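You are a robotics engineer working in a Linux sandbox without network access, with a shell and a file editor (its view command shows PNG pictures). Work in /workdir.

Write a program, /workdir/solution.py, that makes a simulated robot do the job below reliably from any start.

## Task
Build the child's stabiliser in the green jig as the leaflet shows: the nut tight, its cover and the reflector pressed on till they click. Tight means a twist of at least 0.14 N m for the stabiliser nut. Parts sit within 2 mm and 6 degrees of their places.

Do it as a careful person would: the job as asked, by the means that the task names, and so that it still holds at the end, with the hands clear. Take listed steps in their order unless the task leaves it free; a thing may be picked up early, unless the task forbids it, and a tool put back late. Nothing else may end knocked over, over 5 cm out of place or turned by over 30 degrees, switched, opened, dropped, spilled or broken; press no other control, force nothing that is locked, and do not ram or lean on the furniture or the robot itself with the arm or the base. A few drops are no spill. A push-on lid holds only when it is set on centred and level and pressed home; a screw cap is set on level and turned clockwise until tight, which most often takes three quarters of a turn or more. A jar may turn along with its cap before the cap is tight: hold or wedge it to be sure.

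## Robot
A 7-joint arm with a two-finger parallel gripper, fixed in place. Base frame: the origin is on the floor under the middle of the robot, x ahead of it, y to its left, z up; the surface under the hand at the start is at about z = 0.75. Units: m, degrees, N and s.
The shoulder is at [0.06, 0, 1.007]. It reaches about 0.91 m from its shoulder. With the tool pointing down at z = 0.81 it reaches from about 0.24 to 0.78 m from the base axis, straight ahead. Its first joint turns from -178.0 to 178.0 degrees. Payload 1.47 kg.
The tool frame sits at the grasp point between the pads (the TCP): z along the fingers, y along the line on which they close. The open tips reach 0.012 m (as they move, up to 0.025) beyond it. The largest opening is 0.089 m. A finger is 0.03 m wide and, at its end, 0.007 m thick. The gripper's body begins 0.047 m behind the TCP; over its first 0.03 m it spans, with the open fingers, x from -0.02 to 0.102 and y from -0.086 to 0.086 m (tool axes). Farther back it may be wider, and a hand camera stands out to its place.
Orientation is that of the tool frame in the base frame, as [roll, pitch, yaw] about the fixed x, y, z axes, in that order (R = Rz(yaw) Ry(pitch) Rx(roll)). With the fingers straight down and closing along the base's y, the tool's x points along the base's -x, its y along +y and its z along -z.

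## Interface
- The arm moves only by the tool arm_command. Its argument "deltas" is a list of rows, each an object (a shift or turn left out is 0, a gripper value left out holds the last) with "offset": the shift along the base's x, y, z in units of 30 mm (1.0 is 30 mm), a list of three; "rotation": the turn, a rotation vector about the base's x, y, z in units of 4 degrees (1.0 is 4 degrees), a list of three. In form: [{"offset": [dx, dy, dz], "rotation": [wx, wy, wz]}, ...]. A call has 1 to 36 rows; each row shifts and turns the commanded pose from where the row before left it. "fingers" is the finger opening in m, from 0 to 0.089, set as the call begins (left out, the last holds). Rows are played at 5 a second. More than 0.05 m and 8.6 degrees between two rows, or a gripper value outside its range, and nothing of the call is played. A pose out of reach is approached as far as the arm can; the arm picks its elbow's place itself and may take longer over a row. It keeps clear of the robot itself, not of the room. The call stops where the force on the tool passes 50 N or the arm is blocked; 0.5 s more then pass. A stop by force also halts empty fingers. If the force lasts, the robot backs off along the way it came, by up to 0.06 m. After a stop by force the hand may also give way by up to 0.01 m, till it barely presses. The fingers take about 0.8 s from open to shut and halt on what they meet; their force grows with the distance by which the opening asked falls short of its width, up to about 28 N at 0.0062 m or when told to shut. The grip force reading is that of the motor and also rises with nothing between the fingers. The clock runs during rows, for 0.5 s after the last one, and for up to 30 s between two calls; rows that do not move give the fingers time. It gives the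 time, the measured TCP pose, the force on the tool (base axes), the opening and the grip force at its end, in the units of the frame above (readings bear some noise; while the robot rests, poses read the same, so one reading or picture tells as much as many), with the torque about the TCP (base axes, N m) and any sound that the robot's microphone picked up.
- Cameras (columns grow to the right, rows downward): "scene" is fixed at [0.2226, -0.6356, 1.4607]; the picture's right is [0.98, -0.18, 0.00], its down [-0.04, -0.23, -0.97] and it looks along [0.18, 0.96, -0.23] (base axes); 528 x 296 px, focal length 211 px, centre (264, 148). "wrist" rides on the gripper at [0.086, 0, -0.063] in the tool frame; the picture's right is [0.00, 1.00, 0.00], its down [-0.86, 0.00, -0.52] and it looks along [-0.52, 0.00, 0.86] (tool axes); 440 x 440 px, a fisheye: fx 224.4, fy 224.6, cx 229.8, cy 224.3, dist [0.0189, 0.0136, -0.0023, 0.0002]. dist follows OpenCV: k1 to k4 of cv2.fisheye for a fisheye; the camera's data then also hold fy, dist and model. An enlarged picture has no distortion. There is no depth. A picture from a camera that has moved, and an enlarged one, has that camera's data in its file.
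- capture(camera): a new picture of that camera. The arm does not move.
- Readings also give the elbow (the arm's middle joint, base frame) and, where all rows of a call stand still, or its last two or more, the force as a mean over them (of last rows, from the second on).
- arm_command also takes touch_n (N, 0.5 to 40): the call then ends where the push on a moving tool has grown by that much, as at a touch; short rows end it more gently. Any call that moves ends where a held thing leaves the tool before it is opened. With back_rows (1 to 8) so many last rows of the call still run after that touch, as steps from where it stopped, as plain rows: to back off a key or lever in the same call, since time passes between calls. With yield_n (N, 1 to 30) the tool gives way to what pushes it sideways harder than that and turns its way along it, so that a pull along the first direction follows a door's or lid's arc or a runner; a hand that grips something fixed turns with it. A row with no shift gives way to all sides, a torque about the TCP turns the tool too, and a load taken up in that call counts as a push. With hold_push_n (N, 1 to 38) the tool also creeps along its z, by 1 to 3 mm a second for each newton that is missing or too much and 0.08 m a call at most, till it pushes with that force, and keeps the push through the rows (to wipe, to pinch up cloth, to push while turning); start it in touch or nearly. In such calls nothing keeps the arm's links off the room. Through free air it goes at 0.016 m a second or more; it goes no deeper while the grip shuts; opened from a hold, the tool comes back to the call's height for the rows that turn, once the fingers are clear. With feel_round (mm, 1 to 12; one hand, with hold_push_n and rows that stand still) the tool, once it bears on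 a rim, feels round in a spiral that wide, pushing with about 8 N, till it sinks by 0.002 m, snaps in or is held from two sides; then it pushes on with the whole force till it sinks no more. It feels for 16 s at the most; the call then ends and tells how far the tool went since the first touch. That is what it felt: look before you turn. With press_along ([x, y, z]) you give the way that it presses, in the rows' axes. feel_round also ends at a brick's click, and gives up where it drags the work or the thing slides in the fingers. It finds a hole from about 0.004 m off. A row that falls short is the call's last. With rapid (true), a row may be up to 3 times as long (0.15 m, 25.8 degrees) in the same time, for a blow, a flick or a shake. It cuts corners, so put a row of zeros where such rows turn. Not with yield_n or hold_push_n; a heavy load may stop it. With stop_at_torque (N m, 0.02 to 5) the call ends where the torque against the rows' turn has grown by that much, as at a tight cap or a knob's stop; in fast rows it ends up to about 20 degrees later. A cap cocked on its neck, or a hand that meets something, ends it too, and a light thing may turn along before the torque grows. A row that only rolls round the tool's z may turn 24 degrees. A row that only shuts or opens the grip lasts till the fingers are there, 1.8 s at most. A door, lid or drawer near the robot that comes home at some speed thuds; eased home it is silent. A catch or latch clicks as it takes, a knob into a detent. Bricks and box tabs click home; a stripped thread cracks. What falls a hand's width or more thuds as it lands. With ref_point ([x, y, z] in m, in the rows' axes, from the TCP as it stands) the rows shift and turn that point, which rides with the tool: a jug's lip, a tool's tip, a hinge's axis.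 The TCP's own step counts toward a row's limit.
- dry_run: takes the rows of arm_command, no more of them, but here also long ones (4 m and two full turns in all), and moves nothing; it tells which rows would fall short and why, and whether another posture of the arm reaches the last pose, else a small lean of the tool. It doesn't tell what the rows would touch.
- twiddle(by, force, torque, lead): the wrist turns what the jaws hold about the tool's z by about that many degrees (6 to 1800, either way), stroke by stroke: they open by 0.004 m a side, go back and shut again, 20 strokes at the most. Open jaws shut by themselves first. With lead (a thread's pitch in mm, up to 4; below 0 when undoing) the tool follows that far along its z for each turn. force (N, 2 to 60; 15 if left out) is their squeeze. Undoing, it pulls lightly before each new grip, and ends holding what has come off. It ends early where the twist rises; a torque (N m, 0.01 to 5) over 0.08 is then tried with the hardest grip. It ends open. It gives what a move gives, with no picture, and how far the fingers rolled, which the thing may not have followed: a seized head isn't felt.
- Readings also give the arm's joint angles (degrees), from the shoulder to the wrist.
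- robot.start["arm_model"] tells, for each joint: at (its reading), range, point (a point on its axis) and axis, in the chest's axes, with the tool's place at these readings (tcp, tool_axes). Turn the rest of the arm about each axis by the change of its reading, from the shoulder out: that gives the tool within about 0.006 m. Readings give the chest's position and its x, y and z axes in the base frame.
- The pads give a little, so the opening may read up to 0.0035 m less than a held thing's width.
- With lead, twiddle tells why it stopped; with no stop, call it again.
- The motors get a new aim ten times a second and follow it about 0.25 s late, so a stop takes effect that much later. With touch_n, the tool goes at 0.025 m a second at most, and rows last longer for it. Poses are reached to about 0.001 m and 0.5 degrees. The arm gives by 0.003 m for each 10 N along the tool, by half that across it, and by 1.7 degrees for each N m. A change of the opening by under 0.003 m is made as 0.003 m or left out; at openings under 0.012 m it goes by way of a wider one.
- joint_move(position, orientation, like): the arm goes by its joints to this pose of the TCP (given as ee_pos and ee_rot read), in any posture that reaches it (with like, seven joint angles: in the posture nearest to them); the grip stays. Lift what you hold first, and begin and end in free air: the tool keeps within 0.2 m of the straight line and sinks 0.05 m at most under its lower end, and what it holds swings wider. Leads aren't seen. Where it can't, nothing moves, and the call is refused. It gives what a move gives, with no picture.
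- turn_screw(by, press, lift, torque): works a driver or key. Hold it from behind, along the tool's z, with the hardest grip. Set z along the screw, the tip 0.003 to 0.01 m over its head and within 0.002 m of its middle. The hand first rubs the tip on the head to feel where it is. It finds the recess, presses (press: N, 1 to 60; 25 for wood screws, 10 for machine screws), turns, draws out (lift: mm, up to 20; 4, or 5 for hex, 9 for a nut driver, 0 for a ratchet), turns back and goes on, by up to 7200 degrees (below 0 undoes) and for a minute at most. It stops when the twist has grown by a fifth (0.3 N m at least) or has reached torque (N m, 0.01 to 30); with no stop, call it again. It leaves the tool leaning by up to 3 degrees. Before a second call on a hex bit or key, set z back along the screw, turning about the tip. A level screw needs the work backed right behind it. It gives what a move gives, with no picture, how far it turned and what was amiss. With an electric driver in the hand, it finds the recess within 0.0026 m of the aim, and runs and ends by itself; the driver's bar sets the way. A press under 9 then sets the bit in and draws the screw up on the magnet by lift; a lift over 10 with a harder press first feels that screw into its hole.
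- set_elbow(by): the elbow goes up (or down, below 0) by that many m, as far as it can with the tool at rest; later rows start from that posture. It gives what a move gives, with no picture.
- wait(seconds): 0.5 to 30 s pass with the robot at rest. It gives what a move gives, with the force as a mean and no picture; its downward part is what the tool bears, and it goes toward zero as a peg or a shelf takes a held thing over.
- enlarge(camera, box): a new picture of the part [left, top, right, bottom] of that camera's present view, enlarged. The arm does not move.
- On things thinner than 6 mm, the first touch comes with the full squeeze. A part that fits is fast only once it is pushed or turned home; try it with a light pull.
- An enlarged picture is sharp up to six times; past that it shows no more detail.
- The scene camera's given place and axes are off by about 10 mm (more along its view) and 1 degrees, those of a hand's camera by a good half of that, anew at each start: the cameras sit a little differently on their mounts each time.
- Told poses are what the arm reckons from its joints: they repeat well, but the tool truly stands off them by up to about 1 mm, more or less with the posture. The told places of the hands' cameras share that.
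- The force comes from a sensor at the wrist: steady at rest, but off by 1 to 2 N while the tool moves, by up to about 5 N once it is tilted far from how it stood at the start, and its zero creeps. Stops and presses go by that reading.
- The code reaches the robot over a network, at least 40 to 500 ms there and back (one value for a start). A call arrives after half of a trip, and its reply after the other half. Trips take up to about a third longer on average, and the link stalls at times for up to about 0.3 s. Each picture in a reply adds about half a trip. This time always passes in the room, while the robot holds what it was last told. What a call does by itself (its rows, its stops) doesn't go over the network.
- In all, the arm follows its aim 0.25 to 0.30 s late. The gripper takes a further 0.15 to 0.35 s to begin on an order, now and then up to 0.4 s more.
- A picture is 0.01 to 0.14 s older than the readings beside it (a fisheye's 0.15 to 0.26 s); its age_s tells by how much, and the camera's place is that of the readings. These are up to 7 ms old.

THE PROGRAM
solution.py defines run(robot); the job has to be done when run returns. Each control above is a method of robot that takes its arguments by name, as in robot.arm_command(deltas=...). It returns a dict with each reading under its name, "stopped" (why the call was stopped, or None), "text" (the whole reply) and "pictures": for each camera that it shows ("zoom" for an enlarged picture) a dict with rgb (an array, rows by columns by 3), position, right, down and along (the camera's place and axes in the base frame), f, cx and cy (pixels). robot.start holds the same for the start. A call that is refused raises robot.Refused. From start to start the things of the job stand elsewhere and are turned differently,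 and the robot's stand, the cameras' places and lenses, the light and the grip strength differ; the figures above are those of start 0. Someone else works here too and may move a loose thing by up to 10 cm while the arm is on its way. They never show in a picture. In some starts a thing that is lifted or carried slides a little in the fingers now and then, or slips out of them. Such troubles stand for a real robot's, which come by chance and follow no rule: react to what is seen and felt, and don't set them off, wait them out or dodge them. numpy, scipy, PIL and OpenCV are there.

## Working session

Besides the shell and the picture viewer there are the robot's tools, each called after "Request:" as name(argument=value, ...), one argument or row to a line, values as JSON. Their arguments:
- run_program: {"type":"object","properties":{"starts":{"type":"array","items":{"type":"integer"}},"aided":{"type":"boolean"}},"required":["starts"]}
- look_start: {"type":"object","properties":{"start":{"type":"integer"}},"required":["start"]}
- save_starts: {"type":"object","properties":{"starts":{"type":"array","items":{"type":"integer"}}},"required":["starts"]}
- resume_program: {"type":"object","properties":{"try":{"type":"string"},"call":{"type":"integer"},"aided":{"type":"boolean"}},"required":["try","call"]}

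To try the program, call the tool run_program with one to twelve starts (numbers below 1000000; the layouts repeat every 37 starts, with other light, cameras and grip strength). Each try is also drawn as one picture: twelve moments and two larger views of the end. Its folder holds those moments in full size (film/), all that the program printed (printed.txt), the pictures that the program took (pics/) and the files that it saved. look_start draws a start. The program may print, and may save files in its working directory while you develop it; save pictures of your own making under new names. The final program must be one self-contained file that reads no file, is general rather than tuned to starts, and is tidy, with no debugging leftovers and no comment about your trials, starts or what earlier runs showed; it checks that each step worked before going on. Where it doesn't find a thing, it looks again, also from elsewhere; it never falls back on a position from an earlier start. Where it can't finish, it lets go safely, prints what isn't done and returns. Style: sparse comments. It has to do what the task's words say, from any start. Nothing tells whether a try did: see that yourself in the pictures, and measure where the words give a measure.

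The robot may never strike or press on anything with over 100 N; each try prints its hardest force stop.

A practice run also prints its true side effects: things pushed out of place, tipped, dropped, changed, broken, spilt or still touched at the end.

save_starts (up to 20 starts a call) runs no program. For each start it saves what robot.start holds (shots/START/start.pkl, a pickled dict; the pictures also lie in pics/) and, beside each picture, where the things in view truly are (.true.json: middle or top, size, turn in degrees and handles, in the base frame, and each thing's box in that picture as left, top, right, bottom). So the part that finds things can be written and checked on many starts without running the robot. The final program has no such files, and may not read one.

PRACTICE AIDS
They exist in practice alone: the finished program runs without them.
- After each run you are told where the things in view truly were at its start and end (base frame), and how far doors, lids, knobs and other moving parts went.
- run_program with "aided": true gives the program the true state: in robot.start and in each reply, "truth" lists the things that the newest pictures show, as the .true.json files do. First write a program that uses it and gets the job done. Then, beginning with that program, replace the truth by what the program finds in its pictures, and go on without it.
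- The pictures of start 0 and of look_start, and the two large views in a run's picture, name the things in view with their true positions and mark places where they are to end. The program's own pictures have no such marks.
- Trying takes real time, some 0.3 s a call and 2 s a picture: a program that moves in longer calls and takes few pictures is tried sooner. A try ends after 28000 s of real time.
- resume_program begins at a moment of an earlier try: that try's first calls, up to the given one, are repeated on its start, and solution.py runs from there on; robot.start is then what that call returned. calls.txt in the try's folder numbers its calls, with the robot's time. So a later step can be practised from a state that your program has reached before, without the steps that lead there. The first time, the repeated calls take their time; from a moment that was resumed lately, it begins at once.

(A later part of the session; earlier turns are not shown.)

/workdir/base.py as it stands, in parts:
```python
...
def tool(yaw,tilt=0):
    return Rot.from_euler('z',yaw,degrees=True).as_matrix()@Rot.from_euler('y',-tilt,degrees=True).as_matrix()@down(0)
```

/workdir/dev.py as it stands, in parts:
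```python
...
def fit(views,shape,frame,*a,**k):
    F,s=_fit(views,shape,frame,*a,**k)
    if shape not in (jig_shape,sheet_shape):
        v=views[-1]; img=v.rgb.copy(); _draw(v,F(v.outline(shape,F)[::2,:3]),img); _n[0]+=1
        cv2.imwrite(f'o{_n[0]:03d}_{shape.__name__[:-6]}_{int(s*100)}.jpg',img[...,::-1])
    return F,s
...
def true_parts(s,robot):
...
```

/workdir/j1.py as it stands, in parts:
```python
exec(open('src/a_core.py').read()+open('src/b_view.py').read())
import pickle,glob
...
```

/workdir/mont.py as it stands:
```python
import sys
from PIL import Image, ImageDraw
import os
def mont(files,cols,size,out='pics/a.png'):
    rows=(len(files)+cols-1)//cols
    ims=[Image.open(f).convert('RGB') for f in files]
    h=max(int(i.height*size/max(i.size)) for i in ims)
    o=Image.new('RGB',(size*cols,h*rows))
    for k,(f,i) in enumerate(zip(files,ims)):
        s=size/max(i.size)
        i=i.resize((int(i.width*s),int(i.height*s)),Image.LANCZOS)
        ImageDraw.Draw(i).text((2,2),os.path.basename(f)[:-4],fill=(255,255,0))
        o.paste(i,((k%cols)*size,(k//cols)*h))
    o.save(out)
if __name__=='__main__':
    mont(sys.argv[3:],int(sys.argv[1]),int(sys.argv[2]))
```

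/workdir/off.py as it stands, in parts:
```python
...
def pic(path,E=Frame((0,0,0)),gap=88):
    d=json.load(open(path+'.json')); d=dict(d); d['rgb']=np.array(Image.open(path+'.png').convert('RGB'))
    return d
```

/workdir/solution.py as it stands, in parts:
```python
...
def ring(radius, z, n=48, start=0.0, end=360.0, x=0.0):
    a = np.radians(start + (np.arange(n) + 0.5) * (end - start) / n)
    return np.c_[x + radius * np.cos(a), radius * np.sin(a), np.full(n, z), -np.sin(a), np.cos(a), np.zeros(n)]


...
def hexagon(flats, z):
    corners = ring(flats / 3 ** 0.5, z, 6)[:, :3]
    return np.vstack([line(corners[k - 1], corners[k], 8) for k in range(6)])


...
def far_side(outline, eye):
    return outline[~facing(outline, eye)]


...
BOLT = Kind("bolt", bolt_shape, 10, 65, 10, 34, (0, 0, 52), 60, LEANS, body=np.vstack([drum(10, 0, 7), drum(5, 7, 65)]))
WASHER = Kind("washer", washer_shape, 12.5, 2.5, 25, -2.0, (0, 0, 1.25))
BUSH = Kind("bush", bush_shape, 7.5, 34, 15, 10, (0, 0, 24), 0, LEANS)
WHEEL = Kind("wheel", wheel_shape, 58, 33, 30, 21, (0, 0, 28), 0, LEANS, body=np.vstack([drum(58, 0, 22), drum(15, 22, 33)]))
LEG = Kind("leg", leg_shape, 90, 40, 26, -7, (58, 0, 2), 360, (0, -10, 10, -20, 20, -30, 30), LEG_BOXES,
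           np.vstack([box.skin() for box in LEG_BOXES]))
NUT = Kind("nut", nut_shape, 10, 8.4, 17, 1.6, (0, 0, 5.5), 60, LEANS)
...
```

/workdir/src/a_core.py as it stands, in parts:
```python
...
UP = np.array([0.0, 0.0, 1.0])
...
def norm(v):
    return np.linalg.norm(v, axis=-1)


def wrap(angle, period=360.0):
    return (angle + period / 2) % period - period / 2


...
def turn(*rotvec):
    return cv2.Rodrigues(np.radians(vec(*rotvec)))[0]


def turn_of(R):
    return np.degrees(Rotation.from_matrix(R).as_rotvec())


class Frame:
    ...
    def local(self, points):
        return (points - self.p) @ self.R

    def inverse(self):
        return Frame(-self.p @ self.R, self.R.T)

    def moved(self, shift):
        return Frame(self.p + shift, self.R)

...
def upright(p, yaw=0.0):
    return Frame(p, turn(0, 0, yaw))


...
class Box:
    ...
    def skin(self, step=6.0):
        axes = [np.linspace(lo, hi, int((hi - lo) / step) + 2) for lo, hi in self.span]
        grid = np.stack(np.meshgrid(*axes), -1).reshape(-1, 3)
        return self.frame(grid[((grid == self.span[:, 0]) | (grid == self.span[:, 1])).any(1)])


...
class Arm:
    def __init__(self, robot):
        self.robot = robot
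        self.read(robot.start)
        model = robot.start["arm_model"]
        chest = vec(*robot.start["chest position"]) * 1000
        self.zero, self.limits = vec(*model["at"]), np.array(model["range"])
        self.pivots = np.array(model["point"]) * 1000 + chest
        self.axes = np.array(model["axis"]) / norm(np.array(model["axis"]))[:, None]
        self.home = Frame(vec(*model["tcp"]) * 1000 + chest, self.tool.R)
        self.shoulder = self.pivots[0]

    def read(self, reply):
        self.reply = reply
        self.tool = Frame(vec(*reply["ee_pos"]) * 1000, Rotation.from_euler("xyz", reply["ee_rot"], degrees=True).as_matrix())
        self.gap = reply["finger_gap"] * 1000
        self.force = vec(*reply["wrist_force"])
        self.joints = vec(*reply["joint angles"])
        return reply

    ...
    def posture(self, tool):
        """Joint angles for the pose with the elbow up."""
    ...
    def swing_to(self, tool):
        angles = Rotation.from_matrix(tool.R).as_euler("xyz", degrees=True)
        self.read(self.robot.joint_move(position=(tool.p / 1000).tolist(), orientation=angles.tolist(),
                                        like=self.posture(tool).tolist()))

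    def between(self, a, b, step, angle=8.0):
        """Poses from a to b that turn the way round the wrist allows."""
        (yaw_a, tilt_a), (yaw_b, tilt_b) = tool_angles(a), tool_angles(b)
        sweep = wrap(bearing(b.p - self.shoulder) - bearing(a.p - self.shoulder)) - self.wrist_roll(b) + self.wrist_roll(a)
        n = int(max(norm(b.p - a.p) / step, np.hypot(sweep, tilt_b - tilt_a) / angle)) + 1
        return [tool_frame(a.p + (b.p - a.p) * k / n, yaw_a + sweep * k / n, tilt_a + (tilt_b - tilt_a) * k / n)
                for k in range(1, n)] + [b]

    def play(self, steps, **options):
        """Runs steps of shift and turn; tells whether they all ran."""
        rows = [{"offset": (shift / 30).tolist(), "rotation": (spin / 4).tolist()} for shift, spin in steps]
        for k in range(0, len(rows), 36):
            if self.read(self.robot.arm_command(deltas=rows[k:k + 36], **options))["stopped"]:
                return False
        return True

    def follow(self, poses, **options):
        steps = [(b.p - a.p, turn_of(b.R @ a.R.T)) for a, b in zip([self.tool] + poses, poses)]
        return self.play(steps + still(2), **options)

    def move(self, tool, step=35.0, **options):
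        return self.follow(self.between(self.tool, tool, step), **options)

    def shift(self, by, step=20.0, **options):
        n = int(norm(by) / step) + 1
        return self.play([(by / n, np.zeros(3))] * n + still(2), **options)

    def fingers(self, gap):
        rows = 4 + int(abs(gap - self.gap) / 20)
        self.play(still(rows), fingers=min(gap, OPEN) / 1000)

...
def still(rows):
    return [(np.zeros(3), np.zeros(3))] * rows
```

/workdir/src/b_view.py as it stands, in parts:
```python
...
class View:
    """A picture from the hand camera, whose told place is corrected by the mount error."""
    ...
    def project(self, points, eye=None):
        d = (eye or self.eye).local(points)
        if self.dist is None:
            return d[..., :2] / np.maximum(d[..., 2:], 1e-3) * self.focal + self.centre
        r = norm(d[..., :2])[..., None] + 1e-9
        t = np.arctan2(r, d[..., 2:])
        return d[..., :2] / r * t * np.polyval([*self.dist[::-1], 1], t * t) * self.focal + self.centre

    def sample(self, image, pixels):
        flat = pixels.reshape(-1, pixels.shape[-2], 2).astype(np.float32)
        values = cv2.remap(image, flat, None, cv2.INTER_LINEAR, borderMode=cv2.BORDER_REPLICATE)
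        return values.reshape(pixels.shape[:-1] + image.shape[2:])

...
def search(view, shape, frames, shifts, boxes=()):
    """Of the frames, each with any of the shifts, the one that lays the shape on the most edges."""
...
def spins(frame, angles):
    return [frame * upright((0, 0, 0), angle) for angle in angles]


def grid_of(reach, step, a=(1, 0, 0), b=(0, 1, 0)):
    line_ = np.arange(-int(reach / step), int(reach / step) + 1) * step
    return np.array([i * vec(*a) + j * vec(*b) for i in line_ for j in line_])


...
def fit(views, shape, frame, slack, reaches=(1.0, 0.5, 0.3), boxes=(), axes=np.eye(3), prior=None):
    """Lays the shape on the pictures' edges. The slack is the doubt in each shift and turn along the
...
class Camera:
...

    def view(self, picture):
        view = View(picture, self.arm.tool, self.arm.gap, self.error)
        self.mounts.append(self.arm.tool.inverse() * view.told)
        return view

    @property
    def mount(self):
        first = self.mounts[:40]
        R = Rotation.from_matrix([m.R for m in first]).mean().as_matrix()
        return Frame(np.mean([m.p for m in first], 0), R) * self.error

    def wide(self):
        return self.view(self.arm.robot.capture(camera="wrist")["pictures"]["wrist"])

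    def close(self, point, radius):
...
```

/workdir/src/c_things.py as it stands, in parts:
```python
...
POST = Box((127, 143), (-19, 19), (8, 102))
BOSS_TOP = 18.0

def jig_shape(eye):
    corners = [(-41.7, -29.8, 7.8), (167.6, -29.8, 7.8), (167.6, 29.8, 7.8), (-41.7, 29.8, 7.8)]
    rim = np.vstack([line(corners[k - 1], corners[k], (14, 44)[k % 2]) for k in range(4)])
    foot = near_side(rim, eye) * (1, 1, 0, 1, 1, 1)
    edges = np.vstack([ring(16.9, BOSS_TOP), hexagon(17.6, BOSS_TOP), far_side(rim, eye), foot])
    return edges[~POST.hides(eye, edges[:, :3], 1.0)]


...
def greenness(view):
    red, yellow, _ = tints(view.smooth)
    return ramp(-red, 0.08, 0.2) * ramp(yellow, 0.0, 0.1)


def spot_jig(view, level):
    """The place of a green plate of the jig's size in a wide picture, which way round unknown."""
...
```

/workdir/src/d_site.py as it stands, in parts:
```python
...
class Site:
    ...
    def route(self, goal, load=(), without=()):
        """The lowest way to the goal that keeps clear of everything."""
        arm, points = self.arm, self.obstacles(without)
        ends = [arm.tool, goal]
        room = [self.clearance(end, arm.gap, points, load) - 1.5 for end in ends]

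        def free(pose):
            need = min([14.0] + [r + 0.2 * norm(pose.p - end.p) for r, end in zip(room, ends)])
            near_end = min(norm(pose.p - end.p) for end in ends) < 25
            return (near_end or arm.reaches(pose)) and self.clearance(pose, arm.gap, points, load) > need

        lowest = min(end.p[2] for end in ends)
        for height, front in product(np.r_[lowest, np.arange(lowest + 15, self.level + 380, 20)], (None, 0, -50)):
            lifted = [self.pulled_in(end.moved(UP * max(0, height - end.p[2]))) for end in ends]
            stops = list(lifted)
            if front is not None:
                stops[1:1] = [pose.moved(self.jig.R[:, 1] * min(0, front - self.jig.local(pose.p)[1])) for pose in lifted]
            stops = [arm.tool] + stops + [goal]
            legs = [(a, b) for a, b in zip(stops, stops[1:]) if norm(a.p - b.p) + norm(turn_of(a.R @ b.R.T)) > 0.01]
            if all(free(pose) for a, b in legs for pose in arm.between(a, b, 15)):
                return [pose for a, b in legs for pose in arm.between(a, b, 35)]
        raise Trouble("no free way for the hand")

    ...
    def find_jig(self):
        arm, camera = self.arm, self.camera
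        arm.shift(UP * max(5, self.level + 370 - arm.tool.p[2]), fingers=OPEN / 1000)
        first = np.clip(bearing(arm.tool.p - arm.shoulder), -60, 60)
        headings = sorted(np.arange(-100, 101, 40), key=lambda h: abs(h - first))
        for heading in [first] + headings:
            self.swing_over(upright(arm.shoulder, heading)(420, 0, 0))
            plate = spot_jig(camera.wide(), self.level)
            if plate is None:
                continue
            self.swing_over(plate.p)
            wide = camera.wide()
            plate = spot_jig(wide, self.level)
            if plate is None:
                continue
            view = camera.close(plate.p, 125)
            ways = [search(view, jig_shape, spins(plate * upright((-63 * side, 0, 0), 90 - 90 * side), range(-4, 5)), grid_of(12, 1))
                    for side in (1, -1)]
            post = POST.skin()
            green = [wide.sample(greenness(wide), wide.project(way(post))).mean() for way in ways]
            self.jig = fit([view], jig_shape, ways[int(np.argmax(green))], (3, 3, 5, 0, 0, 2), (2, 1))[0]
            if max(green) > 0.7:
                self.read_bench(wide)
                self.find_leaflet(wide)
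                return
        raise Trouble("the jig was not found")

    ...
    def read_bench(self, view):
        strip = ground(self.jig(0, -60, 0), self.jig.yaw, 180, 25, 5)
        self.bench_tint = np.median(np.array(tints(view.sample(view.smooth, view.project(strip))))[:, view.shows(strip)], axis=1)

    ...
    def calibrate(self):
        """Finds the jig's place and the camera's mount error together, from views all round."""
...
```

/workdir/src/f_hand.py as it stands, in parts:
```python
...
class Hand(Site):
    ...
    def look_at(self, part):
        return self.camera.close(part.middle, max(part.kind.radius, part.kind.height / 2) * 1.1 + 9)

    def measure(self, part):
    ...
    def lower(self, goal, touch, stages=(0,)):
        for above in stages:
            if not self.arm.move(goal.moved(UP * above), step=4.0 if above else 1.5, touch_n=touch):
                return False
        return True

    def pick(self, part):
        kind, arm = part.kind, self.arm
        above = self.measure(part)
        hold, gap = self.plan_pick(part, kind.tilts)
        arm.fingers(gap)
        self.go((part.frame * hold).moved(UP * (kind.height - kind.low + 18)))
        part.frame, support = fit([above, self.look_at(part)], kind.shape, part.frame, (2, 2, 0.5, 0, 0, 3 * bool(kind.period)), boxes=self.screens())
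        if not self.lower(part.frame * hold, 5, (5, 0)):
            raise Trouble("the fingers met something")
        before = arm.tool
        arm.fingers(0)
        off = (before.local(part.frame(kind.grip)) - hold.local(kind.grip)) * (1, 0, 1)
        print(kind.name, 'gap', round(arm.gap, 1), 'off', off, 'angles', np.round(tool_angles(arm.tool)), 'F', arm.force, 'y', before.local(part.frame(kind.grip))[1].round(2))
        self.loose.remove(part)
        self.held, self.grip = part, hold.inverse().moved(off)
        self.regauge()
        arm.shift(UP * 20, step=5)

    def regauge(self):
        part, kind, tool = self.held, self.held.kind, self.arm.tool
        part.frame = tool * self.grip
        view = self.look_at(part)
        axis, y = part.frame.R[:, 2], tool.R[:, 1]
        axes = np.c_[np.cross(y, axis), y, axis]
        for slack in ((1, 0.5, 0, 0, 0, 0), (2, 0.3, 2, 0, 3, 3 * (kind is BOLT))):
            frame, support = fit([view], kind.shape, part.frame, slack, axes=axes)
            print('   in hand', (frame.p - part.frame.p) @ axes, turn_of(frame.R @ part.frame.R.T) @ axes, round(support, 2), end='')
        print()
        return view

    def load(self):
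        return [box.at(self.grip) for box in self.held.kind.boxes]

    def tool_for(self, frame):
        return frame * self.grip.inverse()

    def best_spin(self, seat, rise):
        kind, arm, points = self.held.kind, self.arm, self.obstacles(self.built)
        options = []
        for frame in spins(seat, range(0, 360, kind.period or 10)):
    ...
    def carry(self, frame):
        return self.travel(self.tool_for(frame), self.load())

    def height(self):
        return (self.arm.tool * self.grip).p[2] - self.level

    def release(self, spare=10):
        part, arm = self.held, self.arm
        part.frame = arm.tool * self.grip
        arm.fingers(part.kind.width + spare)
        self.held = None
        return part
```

Request:
run_program(
  starts=[4],
)

```text
start 4: the program ran to its end; ended at 64 s after 67 calls; force stops 0; side effects: none; picture: runs/013_start4/film.png
truly, at the start (base frame, m): stabiliser axle bolt middle [0.217, 0.735, 0.782], turned -33.0 degrees; stabiliser washer middle [0.596, 0.212, 0.771], turned -43.0 degrees; brass wheel bush middle [0.332, 0.538, 0.767], turned -13.0 degrees; pink stabiliser wheel middle [0.281, 0.638, 0.766], turned -132.0 degrees; stabiliser washer middle [0.629, 0.181, 0.771], turned -43.0 degrees; white stabiliser leg middle [0.646, 0.278, 0.79], turned -42.0 degrees; stabiliser washer middle [0.661, 0.15, 0.771], turned -43.0 degrees; stabiliser nut middle [0.334, 0.462, 0.754], turned -31.0 degrees; black nut cover middle [0.426, 0.343, 0.759], turned 152.0 degrees; washer peg board middle [0.629, 0.181, 0.762], turned -43.0 degrees
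truly, at the end (base frame, m): stabiliser axle bolt middle [0.217, 0.735, 0.782], turned -33.0 degrees; stabiliser washer middle [0.596, 0.212, 0.771], turned -43.0 degrees; brass wheel bush middle [0.332, 0.538, 0.767], turned -13.0 degrees; pink stabiliser wheel middle [0.281, 0.638, 0.766], turned -132.0 degrees; stabiliser washer middle [0.629, 0.181, 0.771], turned -43.0 degrees; white stabiliser leg middle [0.646, 0.278, 0.79], turned -42.0 degrees; stabiliser washer middle [0.661, 0.15, 0.771], turned -43.0 degrees; stabiliser nut middle [0.334, 0.462, 0.754], turned -31.0 degrees; black nut cover middle [0.426, 0.343, 0.759], turned 152.0 degrees; stabiliser leaflet middle [0.592, 0.535, 0.883], turned -45.0 degrees; leg rest middle [0.642, 0.282, 0.778], turned -42.0 degrees; washer peg board middle [0.629, 0.181, 0.762], turned -43.0 degrees; reflector rest middle [0.743, 0.29, 0.756], turned -45.0 degrees

[ 0.  0. -4.] err [ 0.3  -0.49  0.51] [-0.02 -0.   -0.02] ee-cam [ 0.15 -0.15  0.12] [ 0.03 -0.06  0.01] []
[ 0.  0. -4.] err [ 0.43 -0.16  0.4 ] [-0.02  0.01  0.02] ee-cam [ 0.02 -0.08 -0.07] [-0.04  0.   -0.03] ['touch_n']
[ 0.  0. -4.] err [ 0.61 -0.39  1.2 ] [-0.03  0.   -0.  ] ee-cam [-0.06  0.05 -0.17] [-0.02  0.01 -0.  ] ['touch_n']
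[ 0.  0. -4.] err [ 0.81 -0.17  0.62] [-0.04  0.01 -0.  ] ee-cam [-0.06  0.23  0.31] [-0.02  0.   -0.01] ['touch_n']
[ 0.  0. -4.] err [0.68 0.13 0.42] [-0.03  0.01 -0.01] ee-cam [-0.14  0.03  0.01] [-0.02  0.    0.  ] ['touch_n']
[ 0.  0. -4.] err [0.88 0.21 1.23] [-0.04  0.   -0.01] ee-cam [-0.23 -0.25  0.  ] [-0.02  0.01 -0.  ] ['touch_n']
[ 0.  0. 40.] err [0.4  0.01 0.96] [-0.05 -0.01  0.  ] ee-cam [-0.05 -0.04  0.07] [-0.01  0.02 -0.01] []
[ 0.5  0.  -3. ] err [ 0.59 -0.59  0.54] [-0.04 -0.   -0.01] ee-cam [ 0.16  0.15 -0.01] [-0.01  0.01 -0.  ] []
[ 0.5  0.  -3. ] err [ 0.59 -0.37  1.54] [-0.03 -0.02 -0.01] ee-cam [-0.25 -0.06 -0.01] [-0.03  0.03  0.  ] []
[ 0.   0.5 -3. ] err [ 0.96 -0.28  0.9 ] [-0.04  0.02 -0.01] ee-cam [ 0.09  0.04 -0.27] [-0.02 -0.01 -0.  ] []
[ 0.   0.5 -3. ] err [0.31 0.13 0.61] [-0.04  0.    0.01] ee-cam [ 0.14 -0.07 -0.18] [-0.01  0.01 -0.02] []
[-0.3  0.  -2. ] err [0.79 0.19 1.03] [-0.04 -0.01 -0.03] ee-cam [0.06 0.07 0.1 ] [-0.01  0.02  0.02] []
[ 0.  -0.3 -2. ] err [0.88 0.41 1.  ] [-0.04  0.01 -0.01] ee-cam [-0.03 -0.15 -0.17] [-0.02  0.   -0.  ] []
[ 0.  0. -1.] err [0.78 0.51 1.  ] [-0.04  0.01 -0.01] ee-cam [ 0.17  0.06 -0.06] [-0.01 -0.    0.  ] []
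[ 0.  0. -1.] err [0.79 0.6  0.99] [-0.04  0.01 -0.01] ee-cam [ 0.16 -0.24 -0.06] [-0.01 -0.   -0.  ] []
[ 0.  0. -1.] err [0.8  0.22 0.9 ] [-0.04  0.01 -0.01] ee-cam [0.15 0.25 0.23] [-0.02  0.   -0.  ] []
[ 0.  0. 20.] err [ 0.51 -0.09  1.02] [-0.04 -0.   -0.02] ee-cam [0.33 0.16 0.21] [-0.01  0.01  0.01] []
[ 0.  0. -8.] err [0.9  0.22 0.92] [-0.04  0.01 -0.02] ee-cam [-0.06  0.24  0.11] [-0.01  0.    0.01] []
[ 0.  0. -8.] err [1.   0.32 0.92] [-0.05  0.02 -0.01] ee-cam [0.05 0.05 0.01] [-0.   -0.01  0.  ] []
[ 0.  0. 16.] err [ 1.1  -0.06  1.11] [-0.03  0.01 -0.01] ee-cam [-0.26  0.02  0.02] [-0.02  0.    0.  ] []
[  0.   0. -16.] err [0.9  0.12 1.3 ] [-0.03  0.   -0.02] ee-cam [ 0.05 -0.26 -0.27] [0.04 0.08 0.01] []
[ 0.  0. 16.] err [ 0.71 -0.28  0.6 ] [-0.04  0.01 -0.  ] ee-cam [ 0.04 -0.16  0.03] [-0.02 -0.   -0.  ] []
[  0.   0. -16.] err [0.8  0.11 0.6 ] [-0.03  0.02 -0.02] ee-cam [ 0.15 -0.25  0.23] [-0.02 -0.01  0.01] []
```

```bash
cd /workdir && python3 - <<'EOF'
s=open('src/a_core.py').read()
s=s.replace('''        self.robot = robot
        self.read(robot.start)
''','''        self.robot = robot
        self.read(robot.start)
        self.aim = self.tool
''')
s=s.replace('''                                        like=self.posture(tool).tolist()))
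''','''                                        like=self.posture(tool).tolist()))
        self.aim = self.tool
''')
a=s.index("    def play("); b=s.index("    def shift(")
s=s[:a]+'''    def play(self, steps, **options):
        """Runs steps of shift and turn; tells whether they all ran."""
        rows = [{"offset": (shift / 30).tolist(), "rotation": (spin / 4).tolist()} for shift, spin in steps]
        for k in range(0, len(rows), 36):
            if self.read(self.robot.arm_command(deltas=rows[k:k + 36], **options))["stopped"]:
                self.aim = self.tool
                return False
        # The tool scatters round its aim, so each reading corrects the aim only in part.
        miss = self.tool.p - self.aim.p - sum(shift for shift, _ in steps)
        self.aim = self.tool.moved(-0.7 * miss * (norm(miss) < 2))
        return True

    def follow(self, poses, **options):
        steps = [(b.p - a.p, turn_of(b.R @ a.R.T)) for a, b in zip([self.aim] + poses, poses)]
        return self.play(steps + still(2), **options)

    def move(self, tool, step=35.0, **options):
        return self.follow(self.between(self.aim, tool, step), **options)

'''+s[b:]
open('src/a_core.py','w').write(s)
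s=open('src/b_view.py').read()
a=s.index("    def view(self, picture)"); b=s.index("    def wide(")
s=s[:a]+'''    def view(self, picture):
        view = View(picture, self.arm.tool, self.arm.gap, self.error)
        if len(self.mounts) < 40:
            self.mounts.append(self.arm.tool.inverse() * view.told)
            R = Rotation.from_matrix([m.R for m in self.mounts]).mean().as_matrix()
            self.told_mount = Frame(np.mean([m.p for m in self.mounts], 0), R)
        view.tool = view.told * self.told_mount.inverse()
        return view

    @property
    def mount(self):
        return self.told_mount * self.error

'''+s[b:]
open('src/b_view.py','w').write(s)
s=open('src/d_site.py').read()
s=s.replace("for pose in arm.between(a, b, 35)]","for pose in [a] * 2 * (a is not arm.tool) + arm.between(a, b, 35)]")
open('src/d_site.py','w').write(s)
s=open('src/f_hand.py').read()
a=s.index("    def regauge("); b=s.index("    def load(")
s=s[:a]+'''    def regauge(self):
        """Finds how the part now sits in the fingers."""
        part, kind = self.held, self.held.kind
        part.frame = self.arm.tool * self.grip
        view = self.look_at(part)
        was = view.tool * self.grip
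        axis, y = was.R[:, 2], view.tool.R[:, 1]
        axes, spin = np.c_[np.cross(y, axis), y, axis], 3 * (kind is BOLT)
        frame, support = fit([view], kind.shape, was, (1.5, 0.5, 0.15, 0, 0.3, spin), axes=axes)
        ray = (was(kind.grip) - view.eye.p) / norm(was(kind.grip) - view.eye.p)
        shifts = np.array([ray * a + np.cross(y, ray) * b for a in range(-12, 19, 2) for b in np.arange(-16, 16, 0.3)])
        pitched = [Frame(was(kind.grip), turn(*y * angle) @ was.R) * Frame(-kind.grip) for angle in range(-40, 41, 4)]
        slid, slid_support = fit([view], kind.shape, search(view, kind.shape, pitched, shifts), (3, 0.5, 3, 0, 4, spin), axes=axes)
        for f, q in ((frame, support), (slid, slid_support)):
            print('   in hand', (f(kind.grip) - was(kind.grip)) @ axes, turn_of(f.R @ was.R.T) @ axes, round(q, 2), end='')
        print()
        part.frame = slid if slid_support > support + 0.15 else frame
        self.grip = view.tool.inverse() * part.frame
        return view

'''+s[b:]
s=s.replace("        part.frame, support = fit([above, self.look_at(part)]","        part.frame, support = fit([above, self.look_at(part)]")
open('src/f_hand.py','w').write(s)
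EOF
cat > t7.py <<'EOF'
def run(robot):
    s=Hand(robot); arm=s.arm
    s.find_jig(); s.calibrate(); true_parts(s,robot)
    get=lambda k:[p for p in s.loose if p.kind is k][0]
    def rep(t): print('  ',t,'foot',s.jig.local((arm.tool*s.grip).p),'F',arm.force,(arm.reply['stopped'] or '')[:20],[l for l in arm.reply['text'].split('\n') if 'sound' in l.lower() or 'click' in l or 'since' in l])
    s.pick(get(BOLT)); s.regauge()
    seat=s.best_spin(s.jig*Frame((0,0,12)),30)
    s.carry(seat.moved(UP*30)); s.regauge()
    s.lower(s.tool_for(seat.moved(UP*8)),4,(4,0)); rep('above')
    s.regauge()
    s.lower(s.tool_for(seat.moved(-UP*4)),4); rep('in')
    if s.height()>16:
        arm.play(still(8),hold_push_n=8,feel_round=3,press_along=[0,0,-1]); rep('felt')
    s.regauge()
    p=s.release(); s.built.append(p); arm.shift(UP*60)
    p.frame=seat
    s.measure(p); print('bolt at',s.jig.local(p.frame.p),wrap(p.frame.yaw-s.jig.yaw,60))
EOF
cat src/[a-f]_*.py dev.py t7.py > solution.py
```

```text
(no output)
```

Request:
run_program(
  starts=[4,8,3,6],
  aided=true,
)

```text
start 4: the program ran to its end; ended at 101 s after 52 calls; force stops 0; side effects: none; picture: runs/014_start4/film.png
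truly, at the start (base frame, m): stabiliser axle bolt middle [0.217, 0.735, 0.782], turned -33.0 degrees; stabiliser washer middle [0.596, 0.212, 0.771], turned -43.0 degrees; brass wheel bush middle [0.332, 0.538, 0.767], turned -13.0 degrees; pink stabiliser wheel middle [0.281, 0.638, 0.766], turned -132.0 degrees; stabiliser washer middle [0.629, 0.181, 0.771], turned -43.0 degrees; white stabiliser leg middle [0.646, 0.278, 0.79], turned -42.0 degrees; stabiliser washer middle [0.661, 0.15, 0.771], turned -43.0 degrees; stabiliser nut middle [0.334, 0.462, 0.754], turned -31.0 degrees; black nut cover middle [0.426, 0.343, 0.759], turned 152.0 degrees; washer peg board middle [0.629, 0.181, 0.762], turned -43.0 degrees
truly, at the end (base frame, m): stabiliser axle bolt middle [0.425, 0.452, 0.795], turned 15.0 degrees; brass wheel bush middle [0.332, 0.538, 0.767], turned -13.0 degrees; pink stabiliser wheel middle [0.281, 0.638, 0.766], turned -132.0 degrees; white stabiliser leg middle [0.646, 0.278, 0.79], turned -42.0 degrees; stabiliser nut middle [0.334, 0.462, 0.754], turned -31.0 degrees; black nut cover middle [0.426, 0.343, 0.759], turned 152.0 degrees; stabiliser leaflet middle [0.592, 0.535, 0.883], turned -45.0 degrees; leg rest middle [0.642, 0.282, 0.778], turned -42.0 degrees; washer peg board middle [0.629, 0.181, 0.762], turned -43.0 degrees; hand brush middle [0.849, 0.212, 0.789], turned 50.0 degrees
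bolt gap 10.1 off [-0.21  0.    0.12] angles [87. 10.] F [ 0.  -0.1  0.3] y 0.84
   in hand [ 0.23  0.93 -0.09] [ 0.   -0.35 -1.16] 0.83   in hand [-5.56  1.06  5.7 ] [-0.06 -4.5  -1.8 ] 0.76
   in hand [ 0.01  0.14 -0.02] [ 0.    0.08 -0.52] 0.89   in hand [ 0.89  0.   -0.99] [-0.    0.48  0.08] 0.91
   in hand [-0.23 -0.07  0.07] [-0.    0.6   0.49] 0.88   in hand [ 0.12 -0.1  -0.29] [-0.    0.98  0.57] 0.88
   above foot [ 0.58  0.33 20.17] F [-0.1  0.1 -0.2]  []
   in hand [0.   0.02 0.  ] [-0.    0.15  0.3 ] 0.9   in hand [ 0.41 -0.   -0.42] [-0.    0.43  0.48] 0.91
   in foot [ 0.05  0.23 11.35] F [-0.4  0.5  0.9] stopped in row 10: t []
   in hand [0.03 0.03 0.02] [-0.    0.29  0.25] 0.85   in hand [ 0.64 -0.   -0.61] [-0.    0.76  0.17] 0.92
bolt at [ 0.16  0.39 11.94] -0.4838374781456878

start 8: the program ran to its end; ended at 98 s after 52 calls; force stops 0; side effects: none; picture: runs/014_start8/film.png
truly, at the start (base frame, m): stabiliser axle bolt middle [0.368, 0.407, 0.782], turned 62.0 degrees; stabiliser washer middle [0.54, 0.261, 0.771], turned -33.0 degrees; brass wheel bush middle [0.279, 0.534, 0.767], turned 43.0 degrees; pink stabiliser wheel middle [0.338, 0.775, 0.766], turned -13.0 degrees; stabiliser washer middle [0.578, 0.237, 0.771], turned -33.0 degrees; white stabiliser leg middle [0.665, 0.265, 0.79], turned -49.0 degrees; stabiliser washer middle [0.616, 0.212, 0.771], turned -33.0 degrees; stabiliser nut middle [0.441, 0.342, 0.754], turned 160.0 degrees; black nut cover middle [0.391, 0.533, 0.759], turned 167.0 degrees; round orange reflector middle [0.706, 0.312, 0.757], turned 74.0 degrees; washer peg board middle [0.578, 0.237, 0.762], turned -33.0 degrees
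truly, at the end (base frame, m): stabiliser axle bolt middle [0.425, 0.453, 0.795], turned 75.0 degrees; stabiliser washer middle [0.54, 0.261, 0.771], turned -33.0 degrees; brass wheel bush middle [0.279, 0.534, 0.767], turned 43.0 degrees; pink stabiliser wheel middle [0.338, 0.775, 0.766], turned -13.0 degrees; white stabiliser leg middle [0.665, 0.265, 0.79], turned -49.0 degrees; stabiliser washer middle [0.616, 0.212, 0.771], turned -33.0 degrees; black nut cover middle [0.391, 0.533, 0.759], turned 167.0 degrees; round orange reflector middle [0.706, 0.312, 0.757], turned 74.0 degrees; stabiliser leaflet middle [0.592, 0.535, 0.883], turned -45.0 degrees; washer peg board middle [0.578, 0.237, 0.762], turned -33.0 degrees; leg rest middle [0.661, 0.269, 0.778], turned -49.0 degrees; reflector rest middle [0.743, 0.29, 0.756], turned -45.0 degrees
bolt gap 9.9 off [-0.11  0.    0.01] angles [113.  -0.] F [-0.2 -0.2  0.5] y 0.24
   in hand [0.26 0.24 0.03] [-0.    0.29 -1.4 ] 0.92   in hand [ 0.42  0.24 -0.12] [-0.    0.44 -1.27] 0.92
   in hand [-0.02 -0.02 -0.  ] [-0.   -0.   -0.12] 0.94   in hand [-0.03 -0.02  0.01] [-0.   -0.02 -0.1 ] 0.94
   in hand [0.03 0.03 0.05] [0.   0.07 0.02] 0.96   in hand [-0.52  0.05  0.56] [-0.   -0.24  0.04] 0.96
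   above foot [ 0.61  0.08 19.38] F [0. 0. 0.]  []
   in hand [-0.1  -0.01  0.03] [ 0.   -0.02  0.13] 0.95   in hand [-0.63  0.    0.52] [-0.   -0.34  0.06] 0.95
   in foot [ 0.06  0.25 11.81] F [-0.1  0.   0.6] stopped in row 7: th []
   in hand [0.05 0.01 0.01] [-0.    0.04  0.2 ] 0.94   in hand [-0.11  0.01  0.16] [-0.   -0.04  0.17] 0.94
bolt at [ 0.08  0.34 11.93] 0.6379900959879024

start 3: the program crashed; ended at 9 s after 8 calls; force stops 0; side effects: none; picture: runs/014_start3/film.png
truly, at the start (base frame, m): stabiliser axle bolt middle [0.051, 0.67, 0.782], turned -110.0 degrees; brass wheel bush middle [0.333, 0.47, 0.767], turned -19.0 degrees; pink stabiliser wheel middle [0.181, 0.765, 0.766], turned 166.0 degrees; white stabiliser leg middle [0.544, 0.252, 0.79], turned -45.0 degrees; stabiliser nut middle [0.242, 0.517, 0.754], turned -164.0 degrees; black nut cover middle [0.162, 0.525, 0.759], turned -88.0 degrees
truly, at the end (base frame, m): stabiliser axle bolt middle [0.051, 0.67, 0.782], turned -110.0 degrees; stabiliser washer middle [0.442, 0.255, 0.771], turned -62.0 degrees; brass wheel bush middle [0.333, 0.47, 0.767], turned -19.0 degrees; pink stabiliser wheel middle [0.181, 0.765, 0.766], turned 166.0 degrees; stabiliser washer middle [0.463, 0.215, 0.771], turned -62.0 degrees; white stabiliser leg middle [0.544, 0.252, 0.79], turned -45.0 degrees; stabiliser washer middle [0.484, 0.175, 0.771], turned -62.0 degrees; stabiliser nut middle [0.242, 0.517, 0.754], turned -164.0 degrees; black nut cover middle [0.162, 0.525, 0.759], turned -88.0 degrees; stabiliser leaflet middle [0.45, 0.535, 0.883], turned -45.0 degrees; washer peg board middle [0.463, 0.215, 0.762], turned -62.0 degrees; leg rest middle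 [0.54, 0.256, 0.778], turned -45.0 degrees
Traceback (most recent call last):
  File "solution.py", line 954, in run
    s.find_jig(); s.calibrate(); true_parts(s,robot)
    ~~~~~~~~~~^^
  File "solution.py", line 757, in find_jig
    self.find_leaflet(wide)
    ~~~~~~~~~~~~~~~~~^^^^^^
  File "solution.py", line 774, in find_leaflet
    raise Trouble("the leaflet was not found")
<run_path>.Trouble: the leaflet was not found

start 6: the program crashed; ended at 10 s after 8 calls; force stops 0; side effects: none; picture: runs/014_start6/film.png
truly, at the start (base frame, m): stabiliser axle bolt middle [0.606, -0.261, 0.782], turned 149.0 degrees; stabiliser washer middle [0.198, -0.604, 0.771], turned -132.0 degrees; brass wheel bush middle [0.479, -0.402, 0.767], turned -105.0 degrees; pink stabiliser wheel middle [0.7, -0.353, 0.766], turned -78.0 degrees; stabiliser washer middle [0.168, -0.638, 0.771], turned -132.0 degrees; white stabiliser leg middle [0.213, -0.714, 0.79], turned -137.0 degrees; stabiliser washer middle [0.138, -0.671, 0.771], turned -132.0 degrees; stabiliser nut middle [0.293, -0.507, 0.754], turned -4.0 degrees; black nut cover middle [0.373, -0.565, 0.759], turned 36.0 degrees; round orange reflector middle [0.237, -0.547, 0.757], turned -101.0 degrees
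truly, at the end (base frame, m): stabiliser axle bolt middle [0.606, -0.261, 0.782], turned 149.0 degrees; stabiliser washer middle [0.198, -0.604, 0.771], turned -132.0 degrees; brass wheel bush middle [0.479, -0.402, 0.767], turned -105.0 degrees; pink stabiliser wheel middle [0.7, -0.353, 0.766], turned -78.0 degrees; stabiliser washer middle [0.168, -0.638, 0.771], turned -132.0 degrees; white stabiliser leg middle [0.213, -0.714, 0.79], turned -137.0 degrees; stabiliser washer middle [0.138, -0.671, 0.771], turned -132.0 degrees; stabiliser nut middle [0.293, -0.507, 0.754], turned -4.0 degrees; black nut cover middle [0.373, -0.565, 0.759], turned 36.0 degrees; round orange reflector middle [0.237, -0.547, 0.757], turned -101.0 degrees; stabiliser leaflet middle [0.5, -0.627, 0.883], turned -135.0 degrees; washer peg board middle [0.168, -0.638, 0.762], turned -132.0 degrees
Traceback (most recent call last):
  File "solution.py", line 954, in run
    s.find_jig(); s.calibrate(); true_parts(s,robot)
    ~~~~~~~~~~^^
  File "solution.py", line 757, in find_jig
    self.find_leaflet(wide)
    ~~~~~~~~~~~~~~~~~^^^^^^
  File "solution.py", line 774, in find_leaflet
    raise Trouble("the leaflet was not found")
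<run_path>.Trouble: the leaflet was not found
```

```bash
cd /workdir && cat > c7.py <<'EOF'
from off import *
M=Frame((86,0,-63),np.c_[[0,1,0],[-.857,0,-.515],[-.515,0,.857]])
def vw(path,gap=88):
    d=pic(path); v=View(d,Frame((0,0,0)),gap,Frame((0,0,0))); v.tool=v.told*M.inverse(); return v
if __name__=='__main__':
  for run in ('014_start3','014_start6','014_start4'):
    wide=vw(f'runs/{run}/pics/008_wrist'); view=vw(f'runs/{run}/pics/009_zoom')
    plate=spot_jig(wide,750)
    ways = [search(view, jig_shape, spins(plate * upright((-63 * side, 0, 0), 90 - 90 * side), range(-4, 5)), grid_of(12, 1)) for side in (1, -1)]
    post = POST.skin()
    print(run,[(w.p,round(w.yaw),wide.sample(greenness(wide), wide.project(w(post))).mean(),fit([view],jig_shape,w,(3,3,5,0,0,2),(2,1))[1],fit([view],lambda e:jig_shape(e)[:96],w,(3,3,5,0,0,2),(2,1))[1]) for w in ways])
EOF
python3 c7.py
```

```text
014_start3 [(array([390.22, 360.54, 750.  ]), 136, np.float32(1.0), np.float32(0.48938313), np.float32(0.21534495)), (array([291.58, 456.06, 750.  ]), -44, np.float32(0.99960095), np.float32(0.78346086), np.float32(1.0))]
014_start6 [(array([ 317.54, -541.02,  750.  ]), 44, np.float32(0.8945362), np.float32(0.26785508), np.float32(0.18729484)), (array([ 405.86, -453.38,  750.  ]), -134, np.float32(0.8471352), np.float32(0.8679245), np.float32(1.0))]Traceback (most recent call last):
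  File "/workdir/c7.py", line 7, in <module>
    wide=vw(f'runs/{run}/pics/008_wrist'); view=vw(f'runs/{run}/pics/009_zoom')
                                                ~~^^^^^^^^^^^^^^^^^^^^^^^^^^^^^
  File "/workdir/c7.py", line 4, in vw
    d=pic(path); v=View(d,Frame((0,0,0)),gap,Frame((0,0,0))); v.tool=v.told*M.inverse(); return v
  File "/workdir/off.py", line 30, in pic
    d=json.load(open(path+'.json')); d=dict(d); d['rgb']=np.array(Image.open(path+'.png').convert('RGB'))
                ~~~~^^^^^^^^^^^^^^
FileNotFoundError: [Errno 2] No such file or directory: 'runs/014_start4/pics/009_zoom.json'
```

```bash
cd /workdir && python3 - <<'EOF'
s=open('src/c_things.py').read()
s=s.replace('''def jig_shape(eye):''','''def socket_shape(eye):
    return np.vstack([ring(16.9, BOSS_TOP), hexagon(17.6, BOSS_TOP)])


def jig_shape(eye):''')
s=s.replace("np.vstack([ring(16.9, BOSS_TOP), hexagon(17.6, BOSS_TOP), far_side(rim, eye), foot])","np.vstack([socket_shape(eye), far_side(rim, eye), foot])")
open('src/c_things.py','w').write(s)
s=open('src/d_site.py').read()
a=s.index("            post = POST.skin()"); b=s.index("                self.read_bench(wide)")
s=s[:a]+'''            sockets = [fit([view], socket_shape, way, (3, 3, 5, 0, 0, 2), (2, 1))[1] for way in ways]
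            self.jig = fit([view], jig_shape, ways[int(np.argmax(sockets))], (3, 3, 5, 0, 0, 2), (2, 1))[0]
            if max(sockets) > 0.5:
'''+s[b:]
open('src/d_site.py','w').write(s)
s=open('dev.py').read()
s=s.replace("(jig_shape,sheet_shape)","(jig_shape,sheet_shape,socket_shape)")
open('dev.py','w').write(s)
EOF
cat >> t7.py <<'EOF'
    for k,z,stop in ((WASHER,18.4,2.5),(BUSH,20.9,0),(WHEEL,20.9,0),(WASHER,54.9,1.5),(LEG,57.4,0),(WASHER,61.4,2.5)):
        s.pick(get(k))
        seat=s.best_spin(s.jig*Frame((0,0,z)),90-z)
        s.carry(seat.moved(UP*(92-z))); v=s.regauge()
        s.lower(s.tool_for(seat.moved(UP*(79-z))),4,(4,0)); rep('above')
        s.lower(s.tool_for(seat.moved(UP*(stop or -2))),4); rep('in')
        s.regauge()
        p=s.release(); p.frame=seat; s.built.append(p); arm.shift(UP*(100-z))
        v=s.look_at(p); F,q=fit([v],k.shape,seat,(.3,.3,3,0,0,k.period/360),(1.5,.7,.3)); print('  SEAT',s.jig.local(F.p),q)
    s.pick(get(NUT))
    z=77; seat=s.best_spin(s.jig*Frame((0,0,z)),20)
    s.carry(seat.moved(UP*15)); v=s.regauge()
    s.lower(s.tool_for(seat.moved(UP*2)),4,(4,0)); rep('above')
    s.lower(s.tool_for(seat.moved(UP*-14)),4); rep('in')
    s.regauge()
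EOF
cat src/[a-f]_*.py dev.py t7.py > solution.py
```

```text
(no output)
```

Request:
run_program(
  starts=[8],
  aided=true,
)

```text
start 8: the program ran to its end; ended at 391 s after 185 calls; force stops 0; side effects: stab nut is still touched; picture: runs/015_start8/film.png
truly, at the start (base frame, m): stabiliser axle bolt middle [0.368, 0.407, 0.782], turned 62.0 degrees; stabiliser washer middle [0.54, 0.261, 0.771], turned -33.0 degrees; brass wheel bush middle [0.279, 0.534, 0.767], turned 43.0 degrees; pink stabiliser wheel middle [0.338, 0.775, 0.766], turned -13.0 degrees; stabiliser washer middle [0.578, 0.237, 0.771], turned -33.0 degrees; white stabiliser leg middle [0.665, 0.265, 0.79], turned -49.0 degrees; stabiliser washer middle [0.616, 0.212, 0.771], turned -33.0 degrees; stabiliser nut middle [0.441, 0.342, 0.754], turned 160.0 degrees; black nut cover middle [0.391, 0.533, 0.759], turned 167.0 degrees; round orange reflector middle [0.706, 0.312, 0.757], turned 74.0 degrees; washer peg board middle [0.578, 0.237, 0.762], turned -33.0 degrees
truly, at the end (base frame, m): stabiliser axle bolt middle [0.424, 0.452, 0.794], turned 75.0 degrees; stabiliser washer middle [0.425, 0.452, 0.77], turned -35.0 degrees; brass wheel bush middle [0.424, 0.452, 0.788], turned 57.0 degrees; pink stabiliser wheel middle [0.222, 0.655, 0.766], turned -17.0 degrees; stabiliser washer middle [0.424, 0.452, 0.806], turned -9.0 degrees; white stabiliser leg middle [0.479, 0.398, 0.828], turned -45.0 degrees; stabiliser washer middle [0.425, 0.452, 0.813], turned 27.0 degrees; stabiliser nut middle [0.425, 0.452, 0.827], turned -105.0 degrees; black nut cover middle [0.391, 0.533, 0.759], turned 167.0 degrees; stabiliser leaflet middle [0.592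, 0.535, 0.883], turned -45.0 degrees; leg rest middle [0.661, 0.269, 0.778], turned -49.0 degrees; reflector rest middle [0.743, 0.29, 0.756], turned -45.0 degrees
29  0.  ] 0.32
   above foot [-0.36 -0.03 78.94] F [-0.1  0.   0. ]  []
   in foot [-0.4  -0.39 45.54] F [ 0.6 -0.2  0.7] stopped in row 26: t []
   in hand [ 0.96  0.97 -0.03] [ 0.    0.05 -0.  ] 0.17   in hand [-1.39 -0.01  1.99] [-0.   -1.13  0.  ] 0.19
  SEAT [ 0.18 -0.18 23.14] 0.21909122
washer gap 23.6 off [ 0.37 -0.   -0.37] angles [117.  -0.] F [0.6 0.2 0.1] y -0.68
   in hand [0.07 0.36 0.02] [-0.   -0.06  0.  ] 0.88   in hand [ 2.65  0.42 -2.32] [0.   0.54 0.  ] 0.82
   in hand [-0.03  0.05  0.  ] [ 0.   -0.04  0.  ] 0.97   in hand [ 0.83  0.11 -0.94] [ 0.   -0.89 -0.  ] 0.99
   above foot [-0.05  0.25 79.64] F [ 0.3 -0.1  0.2]  []
   in foot [ 0.16 -0.53 57.04] F [ 0.7  0.1 -0.4]  []
   in hand [0.   0.18 0.01] [ 0.   -0.07  0.  ] 0.84   in hand [-0.03  0.18  0.06] [ 0.   -0.17 -0.  ] 0.83
  SEAT [-0.39  0.02 55.95] 0.79940635
leg gap 25.8 off [-0.24  0.   -0.67] angles [132.  -0.] F [ 0.  -0.1  0.4] y 0.32
   in hand [-0.69  0.66  0.26] [ 0.   -0.18  0.  ] 0.72   in hand [-2.1   0.72  2.33] [ 0.   -2.25 -0.  ] 0.85
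   in hand [-0.01  0.02 -0.13] [-0.    0.14 -0.  ] 0.85   in hand [-1.27  0.05  1.51] [-0.   -1.69 -0.  ] 0.95
   above foot [ 0.36 -0.12 79.04] F [ 0.2 -0.1 -1.3]  []
   in foot [ 0.07  0.51 58.63] F [0.2 0.2 0.1] stopped in row 17: t []
   in hand [-0.33 -0.02  0.25] [-0.   -0.17 -0.  ] 0.75   in hand [ 2.79 -0.13 -6.92] [0.   9.78 0.  ] 0.49
  SEAT [ 0.63  0.42 57.91] 0.84169334
washer gap 23.9 off [-0.08 -0.   -0.35] angles [77. -0.] F [ 0.6  0.4 -0.1] y -0.15
   in hand [-0.55  0.39  0.02] [ 0. -0.  0.] 0.85   in hand [ 1.34  0.57 -1.61] [0.   1.33 0.  ] 0.88
   in hand [-0.05  0.01 -0.03] [0.   0.12 0.  ] 0.97   in hand [ 0.34  0.03 -0.51] [0.   0.12 0.  ] 0.99
   above foot [-0.03  0.29 79.28] F [ 0.2 -0.1 -0.2]  []
   in foot [ 0.05  0.5  64.18] F [ 0.2  0.6 -0.7]  []
   in hand [0.03 0.13 0.02] [-0.   -0.04 -0.  ] 0.77   in hand [-0.41  0.15  0.5 ] [0.  0.3 0. ] 0.79
  SEAT [-0.2   0.38 62.05] 0.80234486
nut gap 16.7 off [-0.19  0.    0.36] angles [71. 30.] F [ 0.5  0.2 -0.3] y 0.37
   in hand [0.16 0.51 0.01] [ 0.   -0.02  0.  ] 0.98   in hand [-1.79  0.5   5.49] [-0.    8.51 -0.  ] 0.98
   in hand [-0.04  0.01  0.01] [-0.   -0.02  0.  ] 0.79   in hand [-0.53  0.01  1.37] [ 0.    2.16 -0.  ] 0.79
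   above foot [-0.14  0.03 79.  ] F [0.  0.  0.1]  []
   in foot [ 0.    0.01 73.7 ] F [0.  0.1 0.7] stopped in row 7: th []
   in hand [-0.01  0.01 -0.  ] [-0. -0.  0.] 0.99   in hand [-0.33  0.01  0.87] [-0.    1.76  0.  ] 0.99
```

```bash
cd /workdir && sed -n '11,200p' runs/015_start8/printed.txt | cut -c1-150 | grep -v "in hand"; tail -3 runs/015_start8/calls.txt
```

```text
   above foot [-0.32 -0.05 79.46] F [ 0.  -0.4  0. ]  []
   in foot [-0.19  0.28 20.77] F [ 0.1 -0.1  0.8]  []
  SEAT [-0.31  0.18 18.93] 0.781175
bush gap 14.8 off [-0.14  0.    0.46] angles [123.  -0.] F [0.7 0.2 0. ] y 0.05
   above foot [-0.06  0.24 78.68] F [ 0.   0.1 -0.2]  []
   in foot [ 0.3   0.49 21.68] F [ 0.1 -0.8  0.2] stopped in row 4: th []
  SEAT [ 0.08  0.47 22.95] 0.73910564
wheel gap 29.6 off [0.25 0.   0.1 ] angles [87. 30.] F [ 0.4 -0.2  0.1] y 0.22
   above foot [-0.36 -0.03 78.94] F [-0.1  0.   0. ]  []
   in foot [-0.4  -0.39 45.54] F [ 0.6 -0.2  0.7] stopped in row 26: t []
  SEAT [ 0.18 -0.18 23.14] 0.21909122
washer gap 23.6 off [ 0.37 -0.   -0.37] angles [117.  -0.] F [0.6 0.2 0.1] y -0.68
   above foot [-0.05  0.25 79.64] F [ 0.3 -0.1  0.2]  []
   in foot [ 0.16 -0.53 57.04] F [ 0.7  0.1 -0.4]  []
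  SEAT [-0.39  0.02 55.95] 0.79940635
leg gap 25.8 off [-0.24  0.   -0.67] angles [132.  -0.] F [ 0.  -0.1  0.4] y 0.32
   above foot [ 0.36 -0.12 79.04] F [ 0.2 -0.1 -1.3]  []
   in foot [ 0.07  0.51 58.63] F [0.2 0.2 0.1] stopped in row 17: t []
  SEAT [ 0.63  0.42 57.91] 0.84169334
washer gap 23.9 off [-0.08 -0.   -0.35] angles [77. -0.] F [ 0.6  0.4 -0.1] y -0.15
   above foot [-0.03  0.29 79.28] F [ 0.2 -0.1 -0.2]  []
   in foot [ 0.05  0.5  64.18] F [ 0.2  0.6 -0.7]  []
  SEAT [-0.2   0.38 62.05] 0.80234486
nut gap 16.7 off [-0.19  0.    0.36] angles [71. 30.] F [ 0.5  0.2 -0.3] y 0.37
   above foot [-0.14  0.03 79.  ] F [0.  0.  0.1]  []
   in foot [ 0.    0.01 73.7 ] F [0.  0.1 0.7] stopped in row 7: th []
183 388.5 s arm_command
184 390.6 s arm_command
185 390.6 s enlarge
```

```bash
cd /workdir && grep -A4 "^wheel" runs/015_start8/printed.txt | cut -c1-150; python3 mont.py 5 330 $(ls runs/015_start8/o0*wheel*.jpg | sed -n '1,3p;5p;7p') $(ls runs/015_start8/o0*leg*.jpg | sed -n '3p;5p;7p') $(ls runs/015_start8/o0*nut*.jpg | sed -n '5p;7p')
```

```text
wheel gap 29.6 off [0.25 0.   0.1 ] angles [87. 30.] F [ 0.4 -0.2  0.1] y 0.22
   in hand [-0.34  0.51  0.04] [-0.   -0.23  0.  ] 0.88   in hand [-0.36  0.5   0.05] [-0.   -0.28  0.  ] 0.88
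   in hand [-1.36 -0.06  0.01] [-0.   -0.01 -0.  ] 0.15   in hand [-16.09   0.03  -0.63] [-0.   42.29  0.  ] 0.32
   above foot [-0.36 -0.03 78.94] F [-0.1  0.   0. ]  []
   in foot [-0.4  -0.39 45.54] F [ 0.6 -0.2  0.7] stopped in row 26: t []
```

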